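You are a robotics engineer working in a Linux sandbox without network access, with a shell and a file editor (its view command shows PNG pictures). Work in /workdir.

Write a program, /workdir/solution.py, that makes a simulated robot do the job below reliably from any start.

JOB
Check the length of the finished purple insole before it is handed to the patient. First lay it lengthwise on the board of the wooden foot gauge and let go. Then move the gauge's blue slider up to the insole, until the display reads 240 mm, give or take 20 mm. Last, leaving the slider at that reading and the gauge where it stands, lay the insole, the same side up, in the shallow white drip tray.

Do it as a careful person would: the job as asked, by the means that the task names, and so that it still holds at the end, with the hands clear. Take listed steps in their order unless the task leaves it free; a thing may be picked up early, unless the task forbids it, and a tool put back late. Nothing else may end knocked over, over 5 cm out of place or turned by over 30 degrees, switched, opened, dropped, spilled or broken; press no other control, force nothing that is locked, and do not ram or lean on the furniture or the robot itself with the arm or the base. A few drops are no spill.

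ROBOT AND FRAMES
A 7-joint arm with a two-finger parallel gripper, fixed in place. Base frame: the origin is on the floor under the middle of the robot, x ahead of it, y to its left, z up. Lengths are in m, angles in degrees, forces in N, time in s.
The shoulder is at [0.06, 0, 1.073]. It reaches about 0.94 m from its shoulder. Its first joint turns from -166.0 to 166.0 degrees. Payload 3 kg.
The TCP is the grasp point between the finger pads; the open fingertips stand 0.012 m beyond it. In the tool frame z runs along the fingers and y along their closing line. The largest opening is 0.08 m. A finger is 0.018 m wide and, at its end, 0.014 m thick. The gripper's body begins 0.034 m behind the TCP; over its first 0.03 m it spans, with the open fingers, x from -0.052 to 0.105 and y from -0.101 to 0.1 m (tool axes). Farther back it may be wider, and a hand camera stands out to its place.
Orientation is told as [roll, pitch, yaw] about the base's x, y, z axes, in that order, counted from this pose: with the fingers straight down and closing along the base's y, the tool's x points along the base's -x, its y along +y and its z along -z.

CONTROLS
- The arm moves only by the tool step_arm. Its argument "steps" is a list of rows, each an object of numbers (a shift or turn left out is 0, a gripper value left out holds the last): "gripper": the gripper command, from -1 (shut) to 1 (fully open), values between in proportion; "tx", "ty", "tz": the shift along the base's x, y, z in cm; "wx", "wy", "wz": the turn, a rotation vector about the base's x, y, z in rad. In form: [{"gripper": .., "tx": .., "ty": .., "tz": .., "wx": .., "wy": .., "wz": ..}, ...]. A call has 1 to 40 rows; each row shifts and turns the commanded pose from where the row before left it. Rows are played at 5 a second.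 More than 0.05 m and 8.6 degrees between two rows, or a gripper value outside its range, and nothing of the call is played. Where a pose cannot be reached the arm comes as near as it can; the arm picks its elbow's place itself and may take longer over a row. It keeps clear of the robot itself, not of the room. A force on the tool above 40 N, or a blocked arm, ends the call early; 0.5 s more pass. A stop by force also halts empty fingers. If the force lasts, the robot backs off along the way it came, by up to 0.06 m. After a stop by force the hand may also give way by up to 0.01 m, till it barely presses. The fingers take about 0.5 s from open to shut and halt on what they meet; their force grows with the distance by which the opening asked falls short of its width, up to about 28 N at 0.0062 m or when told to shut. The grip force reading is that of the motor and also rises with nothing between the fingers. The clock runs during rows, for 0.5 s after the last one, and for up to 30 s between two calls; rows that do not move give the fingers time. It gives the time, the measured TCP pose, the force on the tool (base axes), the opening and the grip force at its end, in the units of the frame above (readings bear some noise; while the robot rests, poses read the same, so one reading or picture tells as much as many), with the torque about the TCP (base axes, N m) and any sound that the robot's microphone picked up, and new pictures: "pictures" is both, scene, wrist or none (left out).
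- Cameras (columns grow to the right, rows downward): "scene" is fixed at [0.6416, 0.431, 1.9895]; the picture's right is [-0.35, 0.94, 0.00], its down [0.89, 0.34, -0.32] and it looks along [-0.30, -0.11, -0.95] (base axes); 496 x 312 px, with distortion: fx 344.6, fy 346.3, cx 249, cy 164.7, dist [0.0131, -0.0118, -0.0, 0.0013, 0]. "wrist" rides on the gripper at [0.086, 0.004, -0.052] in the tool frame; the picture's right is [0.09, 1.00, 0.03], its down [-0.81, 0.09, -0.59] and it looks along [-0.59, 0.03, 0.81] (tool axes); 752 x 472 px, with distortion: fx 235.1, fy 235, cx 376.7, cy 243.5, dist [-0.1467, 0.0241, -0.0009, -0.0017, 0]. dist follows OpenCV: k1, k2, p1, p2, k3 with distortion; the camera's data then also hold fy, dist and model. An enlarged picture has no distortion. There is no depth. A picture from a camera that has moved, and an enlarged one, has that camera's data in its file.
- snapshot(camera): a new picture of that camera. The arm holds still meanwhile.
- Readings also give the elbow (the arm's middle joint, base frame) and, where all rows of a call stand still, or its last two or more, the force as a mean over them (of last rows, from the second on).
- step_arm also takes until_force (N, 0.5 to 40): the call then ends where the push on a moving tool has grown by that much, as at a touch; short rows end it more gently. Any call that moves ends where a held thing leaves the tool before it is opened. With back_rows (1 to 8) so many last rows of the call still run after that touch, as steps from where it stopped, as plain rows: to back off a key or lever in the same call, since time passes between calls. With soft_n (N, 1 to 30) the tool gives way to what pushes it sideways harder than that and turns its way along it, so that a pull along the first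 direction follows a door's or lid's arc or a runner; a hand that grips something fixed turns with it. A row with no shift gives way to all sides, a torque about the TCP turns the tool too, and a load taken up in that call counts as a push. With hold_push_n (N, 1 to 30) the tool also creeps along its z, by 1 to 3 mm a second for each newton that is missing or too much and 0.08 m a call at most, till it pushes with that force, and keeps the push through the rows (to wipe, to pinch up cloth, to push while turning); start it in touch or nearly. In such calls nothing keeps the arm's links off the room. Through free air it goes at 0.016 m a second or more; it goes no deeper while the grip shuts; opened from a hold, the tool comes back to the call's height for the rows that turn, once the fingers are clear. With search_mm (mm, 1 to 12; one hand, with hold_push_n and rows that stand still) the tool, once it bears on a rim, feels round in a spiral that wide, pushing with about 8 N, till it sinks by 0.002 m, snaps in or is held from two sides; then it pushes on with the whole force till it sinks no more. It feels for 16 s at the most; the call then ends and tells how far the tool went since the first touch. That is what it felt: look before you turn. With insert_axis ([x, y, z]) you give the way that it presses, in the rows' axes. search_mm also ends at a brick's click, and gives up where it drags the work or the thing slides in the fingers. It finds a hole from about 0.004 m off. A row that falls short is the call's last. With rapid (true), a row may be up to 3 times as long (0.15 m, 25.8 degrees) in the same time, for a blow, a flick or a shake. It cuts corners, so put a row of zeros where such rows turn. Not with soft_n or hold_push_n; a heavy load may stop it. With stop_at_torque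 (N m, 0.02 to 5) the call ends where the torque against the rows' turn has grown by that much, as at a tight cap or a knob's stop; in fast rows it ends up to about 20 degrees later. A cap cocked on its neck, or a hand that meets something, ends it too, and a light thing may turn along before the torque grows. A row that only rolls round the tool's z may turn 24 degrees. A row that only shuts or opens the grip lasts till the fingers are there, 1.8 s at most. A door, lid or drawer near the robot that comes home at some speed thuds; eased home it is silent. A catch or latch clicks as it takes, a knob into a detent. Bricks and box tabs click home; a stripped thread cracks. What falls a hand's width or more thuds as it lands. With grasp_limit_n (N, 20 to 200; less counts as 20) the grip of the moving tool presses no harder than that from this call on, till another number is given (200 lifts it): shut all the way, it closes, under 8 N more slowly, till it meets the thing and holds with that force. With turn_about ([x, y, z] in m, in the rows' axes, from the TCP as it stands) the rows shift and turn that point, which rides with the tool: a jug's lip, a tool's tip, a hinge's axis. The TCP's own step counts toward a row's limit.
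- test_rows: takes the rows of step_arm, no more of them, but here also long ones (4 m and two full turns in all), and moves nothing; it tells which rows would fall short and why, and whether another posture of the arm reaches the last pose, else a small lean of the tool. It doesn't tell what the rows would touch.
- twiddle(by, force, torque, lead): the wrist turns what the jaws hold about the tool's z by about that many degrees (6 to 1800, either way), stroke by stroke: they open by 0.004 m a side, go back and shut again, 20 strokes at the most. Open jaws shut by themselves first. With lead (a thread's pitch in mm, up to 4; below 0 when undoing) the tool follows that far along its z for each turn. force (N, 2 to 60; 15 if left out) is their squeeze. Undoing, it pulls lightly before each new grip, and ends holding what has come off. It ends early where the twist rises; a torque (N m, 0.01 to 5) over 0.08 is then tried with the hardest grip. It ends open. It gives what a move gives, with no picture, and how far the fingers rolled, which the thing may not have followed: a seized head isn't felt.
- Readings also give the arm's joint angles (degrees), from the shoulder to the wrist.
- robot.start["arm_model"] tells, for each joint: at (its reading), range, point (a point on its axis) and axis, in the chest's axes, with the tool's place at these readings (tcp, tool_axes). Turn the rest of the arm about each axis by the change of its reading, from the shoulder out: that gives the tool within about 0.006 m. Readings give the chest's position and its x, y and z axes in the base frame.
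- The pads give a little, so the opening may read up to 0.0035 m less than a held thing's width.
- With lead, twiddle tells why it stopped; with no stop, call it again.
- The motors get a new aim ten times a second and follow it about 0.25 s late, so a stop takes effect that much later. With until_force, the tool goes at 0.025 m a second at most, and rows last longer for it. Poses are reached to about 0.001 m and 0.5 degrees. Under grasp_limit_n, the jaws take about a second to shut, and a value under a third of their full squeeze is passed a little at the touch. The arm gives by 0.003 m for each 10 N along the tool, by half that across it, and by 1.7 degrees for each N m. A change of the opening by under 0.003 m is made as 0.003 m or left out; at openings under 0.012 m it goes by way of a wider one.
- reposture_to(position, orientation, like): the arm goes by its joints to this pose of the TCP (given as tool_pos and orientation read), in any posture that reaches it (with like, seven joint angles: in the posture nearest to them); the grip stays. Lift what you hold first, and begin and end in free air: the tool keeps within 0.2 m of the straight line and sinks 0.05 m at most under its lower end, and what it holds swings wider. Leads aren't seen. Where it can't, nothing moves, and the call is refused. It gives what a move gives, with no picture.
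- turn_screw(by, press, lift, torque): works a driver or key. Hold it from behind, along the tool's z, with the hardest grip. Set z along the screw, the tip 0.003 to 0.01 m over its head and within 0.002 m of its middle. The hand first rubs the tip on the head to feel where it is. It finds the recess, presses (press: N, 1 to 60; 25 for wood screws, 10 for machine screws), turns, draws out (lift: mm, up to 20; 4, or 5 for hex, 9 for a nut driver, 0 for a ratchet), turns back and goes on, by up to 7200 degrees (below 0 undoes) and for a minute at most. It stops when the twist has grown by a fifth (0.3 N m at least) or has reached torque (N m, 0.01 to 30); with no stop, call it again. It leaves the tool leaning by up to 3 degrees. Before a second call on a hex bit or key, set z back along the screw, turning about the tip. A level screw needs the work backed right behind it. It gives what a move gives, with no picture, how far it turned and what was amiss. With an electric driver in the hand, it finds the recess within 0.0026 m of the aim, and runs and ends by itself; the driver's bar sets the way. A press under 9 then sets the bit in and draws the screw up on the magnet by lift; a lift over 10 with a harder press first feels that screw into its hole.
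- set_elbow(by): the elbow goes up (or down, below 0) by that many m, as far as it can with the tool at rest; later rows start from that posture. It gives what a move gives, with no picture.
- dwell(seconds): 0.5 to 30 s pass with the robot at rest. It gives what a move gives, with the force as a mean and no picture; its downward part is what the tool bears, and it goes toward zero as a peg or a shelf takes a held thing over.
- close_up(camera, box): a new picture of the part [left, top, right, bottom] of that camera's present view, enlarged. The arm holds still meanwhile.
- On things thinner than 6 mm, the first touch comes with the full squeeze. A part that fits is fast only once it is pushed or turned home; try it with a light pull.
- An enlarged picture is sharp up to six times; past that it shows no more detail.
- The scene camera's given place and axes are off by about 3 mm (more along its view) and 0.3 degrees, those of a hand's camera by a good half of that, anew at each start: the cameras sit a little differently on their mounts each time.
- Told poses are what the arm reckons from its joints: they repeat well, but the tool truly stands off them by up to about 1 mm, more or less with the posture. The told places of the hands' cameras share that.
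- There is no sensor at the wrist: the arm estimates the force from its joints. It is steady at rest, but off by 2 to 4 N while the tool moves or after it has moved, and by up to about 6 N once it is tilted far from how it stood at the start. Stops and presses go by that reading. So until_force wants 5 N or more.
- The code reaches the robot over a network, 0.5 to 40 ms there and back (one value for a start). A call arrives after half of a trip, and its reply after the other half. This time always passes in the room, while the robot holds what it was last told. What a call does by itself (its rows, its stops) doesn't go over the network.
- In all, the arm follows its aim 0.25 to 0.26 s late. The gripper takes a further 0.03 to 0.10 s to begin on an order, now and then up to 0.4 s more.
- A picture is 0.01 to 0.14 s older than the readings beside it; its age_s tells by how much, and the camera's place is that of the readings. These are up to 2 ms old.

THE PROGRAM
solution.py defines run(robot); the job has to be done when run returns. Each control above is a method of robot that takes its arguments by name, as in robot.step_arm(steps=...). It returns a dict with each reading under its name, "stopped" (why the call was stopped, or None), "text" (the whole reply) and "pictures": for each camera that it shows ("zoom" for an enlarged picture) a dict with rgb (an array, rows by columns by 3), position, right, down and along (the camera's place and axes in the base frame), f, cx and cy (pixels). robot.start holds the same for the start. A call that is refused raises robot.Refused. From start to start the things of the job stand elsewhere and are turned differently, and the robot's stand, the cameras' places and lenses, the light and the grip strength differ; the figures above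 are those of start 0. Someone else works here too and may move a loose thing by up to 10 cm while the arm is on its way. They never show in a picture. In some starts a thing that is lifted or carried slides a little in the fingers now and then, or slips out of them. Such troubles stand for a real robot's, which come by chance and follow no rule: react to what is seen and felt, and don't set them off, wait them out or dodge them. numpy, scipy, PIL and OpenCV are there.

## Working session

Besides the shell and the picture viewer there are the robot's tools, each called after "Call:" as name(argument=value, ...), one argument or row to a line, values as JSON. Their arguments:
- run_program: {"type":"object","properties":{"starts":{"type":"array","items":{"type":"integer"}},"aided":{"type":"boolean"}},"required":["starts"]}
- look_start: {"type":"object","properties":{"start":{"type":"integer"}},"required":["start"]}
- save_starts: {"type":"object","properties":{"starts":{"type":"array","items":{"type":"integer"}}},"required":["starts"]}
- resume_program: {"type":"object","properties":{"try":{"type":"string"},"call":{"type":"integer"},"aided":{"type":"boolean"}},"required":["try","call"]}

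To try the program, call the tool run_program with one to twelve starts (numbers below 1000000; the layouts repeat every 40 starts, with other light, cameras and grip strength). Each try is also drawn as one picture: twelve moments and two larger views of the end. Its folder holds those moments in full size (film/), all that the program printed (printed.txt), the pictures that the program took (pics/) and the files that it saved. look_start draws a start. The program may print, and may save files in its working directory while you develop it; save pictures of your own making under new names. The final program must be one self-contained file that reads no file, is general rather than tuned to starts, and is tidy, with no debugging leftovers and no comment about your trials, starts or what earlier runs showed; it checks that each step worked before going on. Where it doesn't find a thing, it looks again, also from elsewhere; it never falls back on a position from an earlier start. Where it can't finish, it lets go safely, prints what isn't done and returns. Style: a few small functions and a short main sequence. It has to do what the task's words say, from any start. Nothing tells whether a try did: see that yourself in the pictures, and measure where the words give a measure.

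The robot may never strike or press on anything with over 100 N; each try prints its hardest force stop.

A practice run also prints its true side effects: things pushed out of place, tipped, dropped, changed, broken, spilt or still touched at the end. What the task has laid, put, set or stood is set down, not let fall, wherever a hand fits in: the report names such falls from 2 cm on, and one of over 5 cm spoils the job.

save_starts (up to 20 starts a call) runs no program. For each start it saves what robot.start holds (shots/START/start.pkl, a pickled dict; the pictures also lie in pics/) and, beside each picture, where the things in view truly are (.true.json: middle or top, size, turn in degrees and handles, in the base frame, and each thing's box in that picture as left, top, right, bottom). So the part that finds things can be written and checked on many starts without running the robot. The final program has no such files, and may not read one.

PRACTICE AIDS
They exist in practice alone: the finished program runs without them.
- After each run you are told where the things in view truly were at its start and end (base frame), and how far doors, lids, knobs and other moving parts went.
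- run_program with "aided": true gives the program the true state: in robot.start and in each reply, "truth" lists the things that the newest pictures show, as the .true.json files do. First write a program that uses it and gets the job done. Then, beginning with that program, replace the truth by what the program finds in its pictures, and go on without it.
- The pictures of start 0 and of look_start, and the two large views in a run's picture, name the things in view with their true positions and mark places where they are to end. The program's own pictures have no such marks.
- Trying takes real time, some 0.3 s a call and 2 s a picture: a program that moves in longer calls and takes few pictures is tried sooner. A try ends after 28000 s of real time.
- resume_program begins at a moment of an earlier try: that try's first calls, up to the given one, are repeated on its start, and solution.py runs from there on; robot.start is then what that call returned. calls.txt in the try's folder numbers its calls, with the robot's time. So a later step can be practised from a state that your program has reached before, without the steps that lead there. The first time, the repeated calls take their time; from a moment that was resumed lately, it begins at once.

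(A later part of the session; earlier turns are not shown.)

```bash
cd /workdir && cat dev/sol.py
```

```text
"""Lay the insole on the foot gauge, bring the slider up to it, then lay it in the drip tray.

Poses are 4 x 4 matrices. The gauge's x runs from its heel block to its slider, the insole's from heel
to toe, and the hand's away from its camera; z is up in all of them.
"""
import cv2
import numpy as np
from numpy.linalg import inv, norm
from scipy.optimize import least_squares
from scipy.spatial.transform import Rotation


class Trouble(Exception):
    """A step did not turn out as it should."""


# ---------------------------------------------------------------- geometry

def frame(x=0.0, y=0.0, z=0.0, yaw=0.0, pitch=0.0, roll=0.0):
    pose = np.eye(4)
    pose[:3, :3] = Rotation.from_euler("ZYX", [yaw, pitch, roll], degrees=True).as_matrix()
    pose[:3, 3] = x, y, z
    return pose


def numbers(pose):
    """x, y, z, yaw, pitch and roll of a pose."""
    return np.r_[pose[:3, 3], Rotation.from_matrix(pose[:3, :3]).as_euler("ZYX", degrees=True)]


def level(pose):
    return frame(*numbers(pose)[:4])


def place(pose, points):
    return np.asarray(points) @ pose[:3, :3].T + pose[:3, 3]


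def block(xs, ys, zs):
    """Corners of a box given in mm."""
    return np.array([[x, y, z] for x in xs for y in ys for z in zs]) / 1000


def outside(points, polygon):
    """Distance of 2D points from a polygon, below 0 inside it."""
    edge = np.roll(polygon, -1, 0) - polygon
    rel = points[:, None] - polygon
    along = np.clip((rel * edge).sum(2) / ((edge * edge).sum(1) + 1e-18), 0, 1)
    gap = norm(rel - along[..., None] * edge, axis=2).min(1)
    spans = (rel[..., 1] < 0) != (rel[..., 1] < edge[:, 1])
    left = (rel[..., 0] * edge[:, 1] - rel[..., 1] * edge[:, 0]) * edge[:, 1] < 0
    return np.where((spans & left).sum(1) % 2, -gap, gap)


def off_tray(points):
    """Distance of points in the tray's frame from its outer edge, below 0 inside it."""
    corner = np.abs(points[..., :2]) - TRAY_HALF + TRAY_ROUND
    return norm(np.maximum(corner, 0), axis=-1) + np.minimum(corner.max(-1), 0) - TRAY_ROUND


# ---------------------------------------------------------------- shapes of the things

# The insole's purple face in mm: x, then y and z of its arch edge, then y and z of its outer edge.
SECTIONS = np.array([
    [-117.5, 3, 9, -4, 9], [-113, 12.5, 9, -12.5, 9.5], [-105, 19.5, 9.5, -20.5, 10],
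    [-92, 25.5, 11, -26.5, 10], [-75, 29, 13, -29.5, 10.5], [-55, 27.5, 17, -31.5, 10],
    [-35, 26.5, 17.5, -33, 6.5], [-15, 28, 15.5, -34.5, 4], [5, 32.5, 11.5, -36.5, 4],
    [25, 37.5, 6.5, -38, 4], [45, 41, 4, -38.5, 4], [65, 41.5, 4, -35, 4], [85, 38.5, 4, -25, 4],
    [100, 33, 4, -14, 4], [111, 25, 4, -3, 4], [117, 14, 4, 7, 4]]) / 1000
INSOLE = np.vstack([SECTIONS[:, [0, 1, 2]], SECTIONS[::-1, [0, 3, 4]]])
WAIST = frame(-0.05, -0.002, 0, 176.5)
WAIST_WIDTH = 0.059

WOOD = [block((-151.5, 174), (-69, 69), (-14, 0)), block((-152.5, -135), (-49.5, 49.5), (0, 46))]
RAIL = block((-128, 170), (60, 67), (6, 13))
KNOB = np.array([[np.cos(a), np.sin(a), z] for a in np.arange(12) * np.pi / 6 for z in (3.1, 5.1)]) / 100
SLIDER = [block((-5.3, 5.3), (-54.5, 57), (1, 31)), block((-15, 15), (57, 70.5), (1, 14)), KNOB]
BOARD_THICK, BOARD_HALF, HEEL_X, KNOB_OUT, KNOB_TOP = 0.014, 0.069, -0.135, 0.161, 0.051
KNOB_AT_ZERO = HEEL_X + 0.006
WANTED, TOLERANCE = 0.240, 0.020

TRAY_HALF, TRAY_ROUND, TRAY_RIM, TRAY_TOP, TRAY_FLOOR = np.array([0.125, 0.085]), 0.03, 0.006, 0.008, 0.004

# Hue (degrees) and least saturation of the colours, in log(red / green) and log(blue / green).
COLOURS = {"purple": (64, 0.28), "blue": (129, 0.2), "wood": (-60, 0.125)}

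TIP, HAND_HALF = 0.012, 0.104
# The hand leans back a little on the insole, which lengthens its reach.
GRASP = frame(z=TIP + 0.0025, pitch=-10)


# ---------------------------------------------------------------- seeing

def chroma(rgb):
    log = np.log(cv2.GaussianBlur(rgb.astype(np.float32), (0, 0), 0.8) + 8)
    return log[..., [0, 2]] - log[..., 1:2]


class View:
    """A picture with its camera. 'Flat' points are undistorted picture points at a focal length of 1."""

    def __init__(self, picture, cast, fix):
        self.rgb = picture["rgb"]
        self.eye = place(fix, picture["position"])
        self.axes = np.array([picture[k] for k in ("right", "down", "along")]) @ fix[:3, :3].T
        self.lens = np.array([[picture["f"], 0, picture["cx"]],
                              [0, picture.get("fy", picture["f"]), picture["cy"]], [0, 0, 1]])
        self.dist = np.array(picture.get("dist", np.zeros(5)), float)
        self.tint = chroma(self.rgb) - cast
        greys = self.tint[norm(self.tint, axis=2) < 0.1]
        self.tint -= np.median(greys, axis=0) if len(greys) else 0

    def flat(self, points):
        seen = (points - self.eye) @ self.axes.T
        return seen[..., :2] / np.maximum(seen[..., 2:], 0.003)

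    def pixels(self, points):
        x, y = np.moveaxis(self.flat(points), -1, 0)
        k1, k2, p1, p2, k3 = self.dist
        r = x * x + y * y
        bulge = 1 + r * (k1 + r * (k2 + r * k3)) + 2 * p1 * y + 2 * p2 * x
        return np.stack([x * bulge + p2 * r, y * bulge + p1 * r], -1) * self.lens.diagonal()[:2] + self.lens[:2, 2]

    def on_plane(self, flat, z):
        rays = np.c_[flat, np.ones(len(flat))] @ self.axes
        return self.eye + rays * (z - self.eye[2]) / np.minimum(rays[:, 2:], -0.05)

    def outside_solids(self, flat, pose, solids):
        """Distance of flat points from the joint outline of convex solids."""
        hulls = [cv2.convexHull(self.flat(place(pose, solid)).astype(np.float32), returnPoints=False)
                 for solid in solids]
        return np.min([outside(flat, self.flat(place(pose, s[h[:, 0]]))) for s, h in zip(solids, hulls)], axis=0)

    def patches(self, colour):
        """Flat outlines of the patches of a colour, the largest first."""
        hue, least = COLOURS[colour]
        cos, sin = np.cos(np.radians(hue)), np.sin(np.radians(hue))
        score = self.tint @ [cos, sin] - least - 1.5 * np.maximum(abs(self.tint @ [-sin, cos]) - 0.4 * least, 0)
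        slope = np.dstack(np.gradient(score)[::-1])
        mask = cv2.morphologyEx((score > 0).astype(np.uint8), cv2.MORPH_OPEN, np.ones((3, 3)))
        contours = cv2.findContours(mask, cv2.RETR_EXTERNAL, cv2.CHAIN_APPROX_NONE)[0]
        found = []
        for contour in sorted(contours, key=cv2.contourArea, reverse=True)[:6]:
            edge = contour[:, 0]
            edge = edge[((edge > 2) & (edge < np.array(mask.shape[::-1]) - 3)).all(1)]
            if len(edge) >= 25:
                x, y = edge[::1 + len(edge) // 250].T
                nudge = slope[y, x] * (score[y, x] / ((slope[y, x] ** 2).sum(1) + 1e-9))[:, None]
                exact = (np.c_[x, y] - np.clip(nudge, -1, 1))[:, None]
                found.append(cv2.undistortPointsIter(exact, self.lens, self.dist, None, None, (3, 40, 1e-6))[:, 0])
        return found


def fit(misfits, spreads):
    """Changes, of about the given spreads, that bring outlines onto what is seen, and the share that agrees."""
    spreads = np.array(spreads, float)
    basis = np.diag(spreads)[:, spreads > 0]
    steps = np.zeros(basis.shape[1])
    for pixels in (12, 3, 1):
        steps = least_squares(lambda s: np.concatenate([*misfits(basis @ s), s]), steps,
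                              loss="cauchy", f_scale=pixels, max_nfev=20, ftol=1e-4).x
    return basis @ steps, min(np.mean(abs(part) < 2.5) for part in misfits(basis @ steps))


def fit_gauge(views, pose, knob, free_z=0.0, free_knob=0.03, free_mount=0.0):
    """The gauge's pose, its knob's x and the hand camera's offset, from a guess."""
    def near(view, colour, solids):
        reach = 0.02 / norm(view.eye - pose[:3, 3])
        patches = [p for p in view.patches(colour) if np.median(view.outside_solids(p, pose, solids)) < reach]
        return np.vstack([np.zeros((0, 2)), *patches])

    def misfits(change):
        slider = [part + [min(knob + change[4], KNOB_OUT), 0, 0] for part in SLIDER]
        for view, wood, blue in seen:
            at = frame(*-place(view.heading, [*change[5:], 0])) @ pose @ frame(*change[:4])
            yield view.lens[0, 0] * view.outside_solids(blue, at, slider)
            yield view.lens[0, 0] * np.maximum(view.outside_solids(wood, at, WOOD),
                                               -view.outside_solids(wood, at, [RAIL, *slider]))

    seen = [(v, near(v, "wood", WOOD), near(v, "blue", [part + [knob, 0, 0] for part in SLIDER])) for v in views]
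    if any(min(len(wood), len(blue)) < 20 for _, wood, blue in seen):
        return 0, pose, knob, np.zeros(2)
    change, share = fit(misfits, [0.03, 0.03, free_z, 10, free_knob, free_mount, free_mount])
    return share, pose @ frame(*change[:4]), min(knob + change[4], KNOB_OUT - 1e-6), change[5:]


def find_gauge(view, z, free_z=0.0):
    """Pose and knob's x of the gauge, whose board is at about the height z."""
    fits = []
    for wood in view.patches("wood")[:2]:
        middle, sides, angle = cv2.minAreaRect(view.on_plane(wood, z)[:, :2].astype(np.float32))
        for blue in view.patches("blue")[:4]:
            spot = view.on_plane(blue, z + 0.025).mean(0)
            pose = max((frame(*middle, z, angle + turn) for turn in (0, 90, 180, 270)),
                       key=lambda guess: place(inv(guess), spot)[0])
            x, y, _ = place(inv(pose), spot)
            if max(sides) > 0.15 and abs(y) < 0.05 and x < 0.22:
                fits.append(fit_gauge([view], pose, min(x, KNOB_OUT - 0.005), free_z))
    if fits:
        _, pose, knob, _ = max(fits, key=lambda found: found[0])
        share, pose, knob, _ = fit_gauge([view], pose, knob, free_z)
        if share > 0.65:
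            return pose, knob
    raise Trouble("the gauge is not seen")


def find_insole(view, shape, z, guess=None, spreads=(0.03, 0.03, 0.02, 15, 10, 10, 0)):
    """Pose and relative size of the insole, which lies at about the height z, or near a guessed pose."""
    patches = view.patches("purple")
    if not patches:
        raise Trouble("the insole is not seen")
    middle, sides, angle = cv2.minAreaRect(view.on_plane(patches[0], z + 0.006)[:, :2].astype(np.float32))
    guesses = [frame(*middle, z, angle + 90 * (sides[1] > sides[0]) + turn) for turn in (0, 180)]
    fits = []
    for pose in guesses if guess is None else [guess]:
        change, share = fit(lambda c: [view.lens[0, 0] * outside(
            patches[0], view.flat(place(pose @ frame(*c[:6]), shape * (1 + c[6]))))], spreads)
        fits.append((share, pose @ frame(*change[:6]), 1 + change[6]))
    share, pose, size = max(fits, key=lambda found: found[0])
    if share < 0.65:
        raise Trouble("the insole is not seen clearly")
    return pose, size


def match_tray(view, around, half, cell, turns):
    """Best match of the tray's rim to the edges in a top-down picture of the plane around a pose."""
    def grid(reach):
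        xs, ys = (np.arange(-int(r / cell), int(r / cell) + 1) * cell for r in reach)
        return np.stack(np.broadcast_arrays(xs, ys[:, None], 0), -1)

    def directions(image, faint):
        dy, dx = np.gradient(image)
        return np.dstack([dx * dx - dy * dy, 2 * dx * dy]) / (dx * dx + dy * dy + faint ** 2)[..., None]

    plane, patch = grid(half), grid([0.15, 0.15])
    grey = np.log(cv2.GaussianBlur(view.rgb.mean(2), (0, 0), 0.7) + 8)
    spots = np.clip(view.pixels(place(around, plane)), -9, 9999).astype(np.float32)
    edges = np.nan_to_num(directions(cv2.remap(grey, spots, None, cv2.INTER_LINEAR, borderValue=np.nan), 5 * cell))
    best = (-1, around)
    for turn in turns:
        gap = off_tray(place(frame(yaw=-turn), patch))
        weight = np.exp(-(gap / cell) ** 2) + 0.7 * np.exp(-((gap + TRAY_RIM) / cell) ** 2)
        rim = directions(gap, 1e-9) * (weight / weight.sum())[..., None]
        score = sum(cv2.filter2D(edges[..., k], -1, rim[..., k], borderType=cv2.BORDER_CONSTANT) for k in (0, 1))
        if score.max() > best[0]:
            best = score.max(), around @ frame(*plane.reshape(-1, 3)[score.argmax()], turn)
    return best


# ---------------------------------------------------------------- moving

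def rows_between(start, end, step):
    """Rows along a straight line; the hand turns the way round that its last joint allows."""
    ends = np.array([numbers(start), numbers(end)])
    easy = np.degrees(np.arctan2(ends[:, 1], ends[:, 0])) + 48
    ends[:, 3] = (ends[:, 3] - easy + 180) % 360 + easy - 180
    change = ends[1] - ends[0]
    count = 1 + int(max(norm(change[:3]) / step, norm(change[3:]) / 7))
    poses = [frame(*values) for values in np.linspace(*ends, count + 1)]
    rows = [np.r_[100 * (b - a)[:3, 3], Rotation.from_matrix((b @ inv(a))[:3, :3]).as_rotvec()]
            for a, b in zip(poses, poses[1:])]
    return [dict(zip(("tx", "ty", "tz", "wx", "wy", "wz"), row.tolist())) for row in rows]


class Arm:
    """The robot's moves and cameras."""

    def __init__(self, robot):
        self.robot, self.now = robot, robot.start
        self.casts = {name: np.median(chroma(picture["rgb"]), axis=(0, 1))
                      for name, picture in robot.start["pictures"].items()}
        self.mount, self.scene_fix = np.zeros(3), np.eye(4)

    @property
    def pose(self):
        return frame(*self.now["tool_pos"], *self.now["orientation"][::-1])

    def play(self, poses, step, **options):
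        """Go through the poses; tells why the arm stopped early, if it did."""
        rows = sum((rows_between(a, b, step) for a, b in zip([self.pose, *poses], poses)), [])
        for first in range(0, len(rows), 40):
            self.now = self.robot.step_arm(steps=rows[first:first + 40], **options)
            if self.now["stopped"]:
                break
        return self.now["stopped"]

    def move(self, *poses, step=0.035):
        if self.play(poses, step):
            raise Trouble(self.now["stopped"])

    def touch(self, pose):
        """Go gently toward a pose; tells whether something stopped the hand."""
        for _ in range(4):
            before = self.pose
            if not self.play([pose], 0.003, until_force=6):
                return False
            if norm((self.pose - before)[:3, 3]) < 0.0015:
                break
        return True

    def grip(self, opening):
        self.now = self.robot.step_arm(steps=[{"gripper": min(opening / 0.04 - 1, 1)}, {}], grasp_limit_n=25)
        return self.now["opening"]

    def look(self, pose=None):
        """The hand camera's view, from as near to a pose as the arm gets."""
        if pose is not None:
            self.play([pose], 0.035)
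        self.now = self.robot.step_arm(steps=[{}], pictures="wrist")
        view = View(self.now["pictures"]["wrist"], self.casts["wrist"], frame(*self.pose[:3, :3] @ self.mount))
        view.heading = frame(yaw=self.now["orientation"][2])
        return view

    def overview(self, points=None):
        """The scene camera's view, enlarged around some points if they are given."""
        if points is None:
            picture = self.robot.snapshot(camera="scene")["pictures"]["scene"]
        else:
            whole = View(self.robot.start["pictures"]["scene"], self.casts["scene"], self.scene_fix)
            spots = np.clip(whole.pixels(points), 0, whole.rgb.shape[1::-1]).astype(int)
            box = [*spots.min(0).tolist(), *spots.max(0).tolist()]
            picture = self.robot.close_up(camera="scene", box=box)["pictures"]["zoom"]
        view = View(picture, self.casts["scene"], self.scene_fix)
        view.heading = np.eye(4)
        return view


# ---------------------------------------------------------------- the job

class Job:
    def __init__(self, robot):
        self.arm = Arm(robot)
        self.gauge = self.knob = self.insole = self.tray = None
        self.size, self.holding = 1.0, False

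    @property
    def shape(self):
        return INSOLE * self.size

    @property
    def worktop(self):
        return self.gauge @ frame(z=-BOARD_THICK)

    def survey(self):
        """Find the gauge, feel its height, and true both cameras up on it."""
        arm = self.arm
        rough, knob = find_gauge(arm.overview(), 0.9, free_z=0.1)
        zoom = arm.overview(place(rough, block((-190, 200), (-100, 100), (0, 30))))
        share, rough, knob, _ = fit_gauge([zoom], rough, knob, free_z=0.1)
        if share < 0.65:
            raise Trouble("the gauge is not seen clearly")
        views = [arm.look(rough @ spot) for spot in (frame(0.14, 0, 0.16, 180), frame(0.04, -0.01, 0.15, 90))]
        share, gauge, self.knob, offset = fit_gauge(views, rough, knob, free_z=0.05, free_mount=0.01)
        if share < 0.65:
            raise Trouble("the gauge is not where it was seen")
        arm.move(gauge @ frame(0.02, 0, TIP + 0.025, 90))
        if not arm.touch(gauge @ frame(0.02, 0, TIP - 0.015, 90)):
            raise Trouble("the gauge's board is not felt")
        rise = arm.pose[2, 3] - TIP - gauge[2, 3]
        arm.move(frame(z=0.12) @ arm.pose)
        self.gauge = frame(z=rise) @ gauge
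        arm.mount = arm.mount + [*offset, rise]
        rough = fit_gauge([zoom], rough, self.knob, free_z=0.1, free_knob=0)[1]
        arm.scene_fix = self.gauge @ inv(rough) @ arm.scene_fix

    def read_gauge(self):
        view = self.arm.look(self.gauge @ frame(0.04, -0.01, 0.15, 90))
        self.gauge, self.knob = find_gauge(view, self.gauge[2, 3])
        return view

    def locate_insole(self):
        """Look at the insole from right above it."""
        z = self.worktop[2, 3]
        if self.insole is None:
            self.insole, _ = find_insole(self.arm.overview(), self.shape, z, spreads=(0.03, 0.03, 0, 15, 0, 0, 0))
        for _ in range(3):
            before = self.insole
            view = self.arm.look(level(before) @ frame(0.02, 0, 0.15, 180))
            self.insole, _ = find_insole(view, self.shape, before[2, 3])
            if norm(place(self.insole, INSOLE) - place(before, INSOLE), axis=1).max() < 0.03:
                return
        raise Trouble("the insole does not stay where it is seen")

    def locate_tray(self, view=None):
        plane = self.worktop @ frame(0.45, 0.05, TRAY_TOP)
        _, rough = match_tray(view or self.arm.overview(), plane, (0.45, 0.3), 0.003, range(0, 180, 3))
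        view = view or self.arm.overview(place(rough, block((-150, 150), (-110, 110), (0,))))
        score, tray = match_tray(view, rough, (0.15, 0.11), 0.001, np.arange(-3, 3.1, 0.5))
        if score < 0.25:
            raise Trouble("the tray is not seen")
        self.tray = tray @ frame(z=TRAY_FLOOR - TRAY_TOP)

    def ease_out(self):
        """Draw the insole aside with the fingertips, to make room for a finger beside it."""
        arm = self.arm
        shift = max(0.003 - BOARD_HALF - (inv(self.gauge) @ self.insole @ WAIST)[1, 3], -0.022)
        shift = shift if shift < -0.003 else 0.012
        spot = level(self.insole @ frame(0.005, 0, 0, 180))
        arm.move(frame(z=0.03) @ arm.pose)
        arm.grip(0)
        arm.move(spot @ frame(z=0.05))
        if not arm.touch(spot @ frame(z=TIP - 0.002)):
            raise Trouble("the insole is not felt")
        pressed = frame(z=-0.0015) @ arm.pose
        arm.move(pressed, frame(*self.gauge[:3, 1] * shift) @ pressed, step=0.002)
        arm.move(frame(z=0.06) @ arm.pose)

    def pick(self):
        """Take the insole by its waist, with the fingertips down at its underside."""
        arm = self.arm
        for _ in range(4):
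            self.locate_insole()
            arm.grip(WAIST_WIDTH * self.size + 0.01)
            arm.move(self.insole @ WAIST @ frame(z=0.07) @ GRASP)
            arm.touch(self.insole @ WAIST @ frame(z=0.025) @ GRASP)
            self.insole, _ = find_insole(arm.look(), self.shape, self.insole[2, 3], self.insole,
                                         (0.01, 0.01, 0, 5, 0, 0, 0))
            waist = self.insole @ WAIST
            arm.touch(waist @ frame(z=0.02) @ GRASP)
            touched = arm.touch(waist @ frame(z=-0.005) @ GRASP)
            if (inv(waist) @ arm.pose @ inv(GRASP))[2, 3] > 0.003:
                self.ease_out()
                continue
            arm.move(frame(z=0.0008 * touched) @ arm.pose)
            self.holding = abs(arm.grip(0) - WAIST_WIDTH * self.size) < 0.008
            if not self.holding:
                raise Trouble("the fingers missed the insole")
            self.held = inv(arm.pose) @ self.insole
            return
        raise Trouble("no room for the fingers beside the insole")

    def carry(self, *poses, step=0.02):
        """Bring the held insole through the poses, then see how it sits in the fingers."""
        arm = self.arm
        arm.move(*(pose @ inv(self.held) for pose in poses), step=step)
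        view = arm.look()
        if arm.now["opening"] < 0.04:
            raise Trouble("the insole slipped out")
        self.insole, _ = find_insole(view, self.shape, poses[-1][2, 3], arm.pose @ self.held)
        self.held = inv(arm.pose) @ self.insole

    def set_down(self, goal):
        arm = self.arm
        arm.move(frame(z=0.008) @ goal @ inv(self.held), step=0.01)
        if not arm.touch(frame(z=-0.008) @ goal @ inv(self.held)):
            raise Trouble("nothing is felt under the insole")
        arm.grip(WAIST_WIDTH * self.size + 0.01)
        self.holding, self.insole = False, goal
        arm.move(frame(z=0.08) @ arm.pose, step=0.015)

    def lay_on_gauge(self):
        self.pick()
        gauge = self.gauge
        goal = gauge @ frame(HEEL_X + 0.005 - self.shape[:, 0].min(), 0.003)
        x, y, z, yaw = numbers(inv(gauge) @ self.insole)[:4]
        self.carry(gauge @ frame(x, y, z + 0.025, yaw))
        high = KNOB_TOP + 0.015
        self.carry(*[gauge @ frame(x, -0.03, z + 0.03, turn) for turn in np.linspace((yaw - 90) % 360 - 270, 0, 4)])
        self.carry(gauge @ frame(min(x, 0.31), -0.025, high), goal @ frame(0.022, 0, high), goal @ frame(0.022, 0, 0.015))
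        self.set_down(goal)
        self.insole, _ = find_insole(self.read_gauge(), self.shape, gauge[2, 3])

    def slide(self):
        arm = self.arm
        reading = np.ptp(self.shape[:, 0]) + 0.003
        arm.grip(0.04)
        arm.move(self.gauge @ frame(self.knob, 0, KNOB_TOP + TIP + 0.01, 90))
        if arm.touch(self.gauge @ frame(self.knob, 0, KNOB_TOP - 0.004, 90)) or abs(arm.grip(0) - 0.02) > 0.005:
            raise Trouble("the fingers missed the slider's knob")
        arm.move(self.gauge @ frame(KNOB_AT_ZERO + reading, 0, KNOB_TOP - 0.004, 90), step=0.004)
        arm.grip(0.04)
        arm.move(frame(z=0.05) @ arm.pose)
        self.insole, _ = find_insole(self.read_gauge(), self.shape, self.gauge[2, 3])
        print("reading", self.knob - KNOB_AT_ZERO)

    def tray_goal(self):
        """The pose in the tray farthest from its rim, with the hand short of whatever stands beyond it."""
        ahead = inv(self.tray)[:3, :3] @ self.gauge[:3, 0]
        far_side = (TRAY_HALF - TRAY_ROUND) @ abs(ahead[:2]) + TRAY_ROUND
        toward = 0 if ahead[1] > 0 else 180
        poses = [frame(x, y, 0, toward + turn) for turn in range(-24, 25, 2)
                 for x in np.arange(-0.004, 0.0041, 0.001) for y in np.arange(-0.04, 0.041, 0.002)]
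        poses = [pose for pose in poses if (pose @ WAIST)[:3, 3] @ ahead + HAND_HALF + 0.004 < far_side]
        return self.tray @ min(poses, key=lambda pose: off_tray(place(pose, self.shape)).max())

    def lay_in_tray(self):
        self.locate_tray()
        self.pick()
        gauge = self.gauge
        x, y, z, yaw = numbers(inv(gauge) @ self.insole)[:4]
        high = KNOB_TOP + 0.015
        self.carry(gauge @ frame(x - 0.0015, y, z + 0.005, yaw), gauge @ frame(x - 0.0015, y + 0.008, high, yaw), step=0.008)
        self.carry(gauge @ frame(0.31, -0.025, high), gauge @ frame(0.34, -0.03, 0.02))
        self.locate_tray()
        goal = self.tray_goal()
        self.carry(gauge @ frame(0.52, -0.03, 0.02), goal @ frame(z=0.025))
        self.set_down(goal)
        x, y = numbers(inv(gauge) @ self.tray)[:2]
        view = self.arm.look(gauge @ frame(x - 0.06, y - 0.03, 0.17, 90))
        self.locate_tray(view)
        self.insole, _ = find_insole(view, self.shape, self.tray[2, 3])
        print("margin", off_tray(place(inv(self.tray) @ self.insole, self.shape)).max())


def run(robot):
    job = Job(robot)
    for step in (job.survey, job.lay_on_gauge, job.slide, job.lay_in_tray):
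        try:
            step()
        except (Trouble, robot.Refused) as trouble:
            print("Not done:", step.__name__, trouble)
            return
```

```bash
cd /workdir && cat dev/wrap.py; cat dev/common.py; cat dev/show.py; cat dev/t1.py; ls runs dev
```

```text
# ======== development logging only
import pickle, time, builtins
np.set_printoptions(precision=1, suppress=True, linewidth=200)
_run = run
_L = []
_S = {}
def _log(*a): _L.append(" ".join(str(x) for x in a))
def _loc(p):
    n = numbers(inv(_S.get("G", np.eye(4))) @ p); n[:3] *= 1000; return n
def _truth(r):
    T = {t["name"]: t for t in r.get("truth", [])}
    if "G" not in _S and "foot gauge board" in T:
        b = np.array(T["foot gauge board"]["top"]); h = T["foot gauge slider"]["handles"][0] - b
        _S["G"] = frame(*b, np.degrees(np.arctan2(h[1], h[0])))
    o = []
    if "finished insole" in T:
        t = T["finished insole"]; o += ["ins", _loc(frame(*np.array(t["centre"]) - [0, 0, .0087], t["yaw"]))[:4], "tilt", t["tilt"]]
    if "drip mat" in T: t = T["drip mat"]; o += ["tray", _loc(frame(*t["top"], t["yaw"]))[:4]]
    if "foot gauge board" in T: t = T["foot gauge board"]; o += ["gauge", _loc(frame(*t["top"], t["yaw"]))[:4]]
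    if "foot gauge slider" in T: o += ["read", round(290 - 1000 * T["foot gauge slider"]["now"], 1)]
    if o: _log("        TRUE", *o)
class _R:
    def __init__(s, r): s.r = r; s.start = r.start; s.Refused = r.Refused; s.n = 0; s.all = []; _truth(r.start)
    def __getattr__(s, name):
        def call(**k):
            r = getattr(s.r, name)(**k); s.n += 1
            if "tool_pos" in r:
                _log(f"  #{s.n} t={r['time']}", _loc(frame(*r["tool_pos"], *r["orientation"][::-1])), "op", r["opening"], "F", r["wrist_force"], "j4/7", r["joint angles"][3], r["joint angles"][6], "touch" if "until_force" in k else "", (r["stopped"] or "")[:70], [(a, r[a]) for a in r if a not in s.start and a[:4] not in ("join", "stop", "mean")] or "")
            else: _log(f"  #{s.n}", name)
            if r.get("pictures"): _truth(r); s.all.append((s.n, name, r.get("truth"), r.get("tool_pos"), r.get("orientation")))
            return r
        return call
def _trace(owner, name, show):
    f = getattr(owner, name) if owner else globals()[name]
    def g(*a, **k):
        if owner is Job: _log(">>", name)
        t = time.process_time()
        try: r = f(*a, **k)
        except Trouble as e: _log("   !!", name, e); raise
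        if show: _log("     ==", name, *show(r, a), f"{time.process_time()-t:.1f}s")
        return r
    g.__name__ = name
    setattr(owner, name, g) if owner else globals().__setitem__(name, g)
_trace(None, "fit", lambda r, a: ["share", round(r[1], 2)])
_trace(None, "fit_gauge", lambda r, a: [round(r[0], 2), _loc(r[1]), "read", round((r[2] - KNOB_AT_ZERO) * 1000, 1), r[3] * 1000])
_trace(None, "find_insole", lambda r, a: [_loc(r[0]), round(r[1], 4)] if isinstance(r, tuple) else [_loc(r)])
_trace(None, "match_tray", lambda r, a: [round(r[0], 2), _loc(r[1])])
for _n in [n for n, f in vars(Job).items() if callable(f) and n[0] != "_"]:
    _trace(Job, _n, (lambda r, a: [_S.__setitem__("job", a[0]) or "mount", a[0].arm.mount * 1000, _loc(a[0].gauge)]) if _n == "survey" else None)
def print(*a): _log("PRINT", *a); builtins.print(*a)
def run(robot):
    r = _R(robot)
    try: _run(r)
    finally:
        open("log.txt", "w").write("\n".join(_L) + "\n")
        j = _S.get("job")
        pickle.dump(dict(calls=r.all, G=_S.get("G"), mount=j and j.arm.mount, fix=j and j.arm.scene_fix, gauge=j and j.gauge), open("log.pkl", "wb"))
import pickle, json, numpy as np, cv2
def load(s):
    d=pickle.load(open(f'/workdir/shots/{s}/start.pkl','rb'))
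    th={}
    for c in ('scene','wrist'):
        for t in json.load(open(f'/workdir/shots/{s}/pics/000_{c}.true.json'))['things']:
            th.setdefault(t['name'],t)
    return d,th
def sheet(ims,cols,name):
    h=max(i.shape[0] for i in ims);w=max(i.shape[1] for i in ims)
    rows=(len(ims)+cols-1)//cols
    S=np.zeros((rows*h,cols*w,3),np.uint8)
    for k,i in enumerate(ims):
        if i.ndim==2: i=np.dstack([i]*3)
        S[k//cols*h:k//cols*h+i.shape[0],k%cols*w:k%cols*w+i.shape[1]]=i
    cv2.imwrite(name,S[...,::-1])
def label(im,t):
    im=np.ascontiguousarray(im).copy()
    cv2.putText(im,str(t),(4,18),0,0.6,(255,0,0),2); return im
def project(p, X):
    X=np.asarray(X,float)-p['position']
    z=X@np.asarray(p['along']); x=X@np.asarray(p['right'])/z; y=X@np.asarray(p['down'])/z
    k1,k2,p1,p2,k3=p.get('dist',np.zeros(5))
    r=x*x+y*y; g=1+r*(k1+r*(k2+r*k3))
    u=x*g+2*p1*x*y+p2*(r+2*x*x); v=y*g+p1*(r+2*y*y)+2*p2*x*y
    out=np.stack([p['f']*u+p['cx'],p.get('fy',p['f'])*v+p['cy']],-1)
    out[z<=0.01]=-1e4
    return out
def rays(p,px):
    K=np.array([[p['f'],0,p['cx']],[0,p.get('fy',p['f']),p['cy']],[0,0,1.]])
    n=cv2.undistortPointsIter(np.asarray(px,float).reshape(-1,1,2),K,np.asarray(p.get('dist',np.zeros(5)),float),None,None,(3,50,1e-9)).reshape(-1,2)
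    return n[:,:1]*np.asarray(p['right'])+n[:,1:]*np.asarray(p['down'])+np.asarray(p['along'])
def onplane(p,px,z):
    d=rays(p,px); return p['position']+d*((z-p['position'][2])/d[:,2])[:,None]
def pic(run,n):
    p=json.load(open(f'/workdir/runs/{run}/pics/{n}.json'))
    p={k:(np.array(v,float) if isinstance(v,list) else v) for k,v in p.items()}
    p['rgb']=cv2.imread(f'/workdir/runs/{run}/pics/{n}.png')[...,::-1].copy(); return p
def ortho(p,O,yaw,ur,vr,res=0.0005,grid=0.02):
    a=np.radians(yaw);U=np.array([np.cos(a),np.sin(a),0]);V=np.array([-np.sin(a),np.cos(a),0])
    u=np.arange(ur[0],ur[1],res);v=np.arange(vr[1],vr[0],-res)
    X=np.asarray(O)+u[None,:,None]*U+v[:,None,None]*V
    m=project(p,X).astype(np.float32)
    im=cv2.remap(p['rgb'],m[...,0],m[...,1],cv2.INTER_CUBIC)
    if grid:
        o=im.copy()
        for g in np.arange(np.ceil(ur[0]/grid),ur[1]/grid):
            c=int(round((g*grid-ur[0])/res)); cv2.line(o,(c,0),(c,9999),(0,255,0),1); cv2.putText(im,str(int(round(g*grid*1000))),(c,10),0,.35,(255,0,0),1)
        for g in np.arange(np.ceil(vr[0]/grid),vr[1]/grid):
            c=int(round((vr[1]-g*grid)/res)); cv2.line(o,(0,c),(9999,c),(0,255,0),1); cv2.putText(im,str(int(round(g*grid*1000))),(0,c),0,.35,(255,0,0),1)
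        im=cv2.addWeighted(im,.75,o,.25,0)
    return im
import sys
from common import *
run=sys.argv[1]; cols=int(sys.argv[2]); sc=float(sys.argv[3])
ims=[label(cv2.resize(cv2.imread(f'/workdir/runs/{run}/pics/{n}.png')[...,::-1],None,fx=sc,fy=sc,interpolation=cv2.INTER_AREA),n) for n in sys.argv[5:]]
sheet(ims,cols,'/workdir/dev/'+sys.argv[4]+'.png')
import time
from common import load
from sol import *
np.set_printoptions(precision=1,suppress=True,linewidth=200)
for s in range(40):
    d,T=load(s); p=d['pictures']['scene']; v=View(p,np.median(chroma(p['rgb']),axis=(0,1)),np.eye(4)); v.heading=np.eye(4)
    b=np.array(T["foot gauge board"]["top"]); h=T["foot gauge slider"]["handles"][0]-b; G=frame(*b,np.degrees(np.arctan2(h[1],h[0])))
    e=lambda A,B:(numbers(inv(A)@B)*[1000,1000,1000,1,1,1])[:4]
    o=[s]; t=time.time()
    try: g,k=find_gauge(v,.9,.1); o+=[e(G,g),round(k,3)]
    except Trouble as x: o+=[x]
    I=T['finished insole']
    try: g,k=find_insole(v,INSOLE,b[2]-.014,spreads=(0.03, 0.03, 0, 15, 0, 0, 0)); o+=[e(frame(*I['centre'],I['yaw']),g)]
    except Trouble as x: o+=[x]
    sc,g=match_tray(v,G@frame(.45,.05,-.006),(0.45, 0.3), 0.003, range(0, 180, 3)); M=T['drip mat']
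    print(*o,round(sc,2),e(frame(*M['top'],M['yaw']),g),round(time.time()-t,1))
dev:
a.png
armlib.py
b.png
c.png
cal.npy
cal_g.py
cal_i.py
common.py
core.py
m1.py
m2.py
m3.py
m4.py
ov.py
sc0.png
sc1.png
sc2.png
sc3.png
show.py
sol.py
t1.py
t2.py
wr0.png
wr1.png
wr2.png
wr3.png
wrap.py

runs:
003_start0
004_start0
005_start0
006_start17
006_start18
006_start5
007_start1
007_start12
007_start5
```

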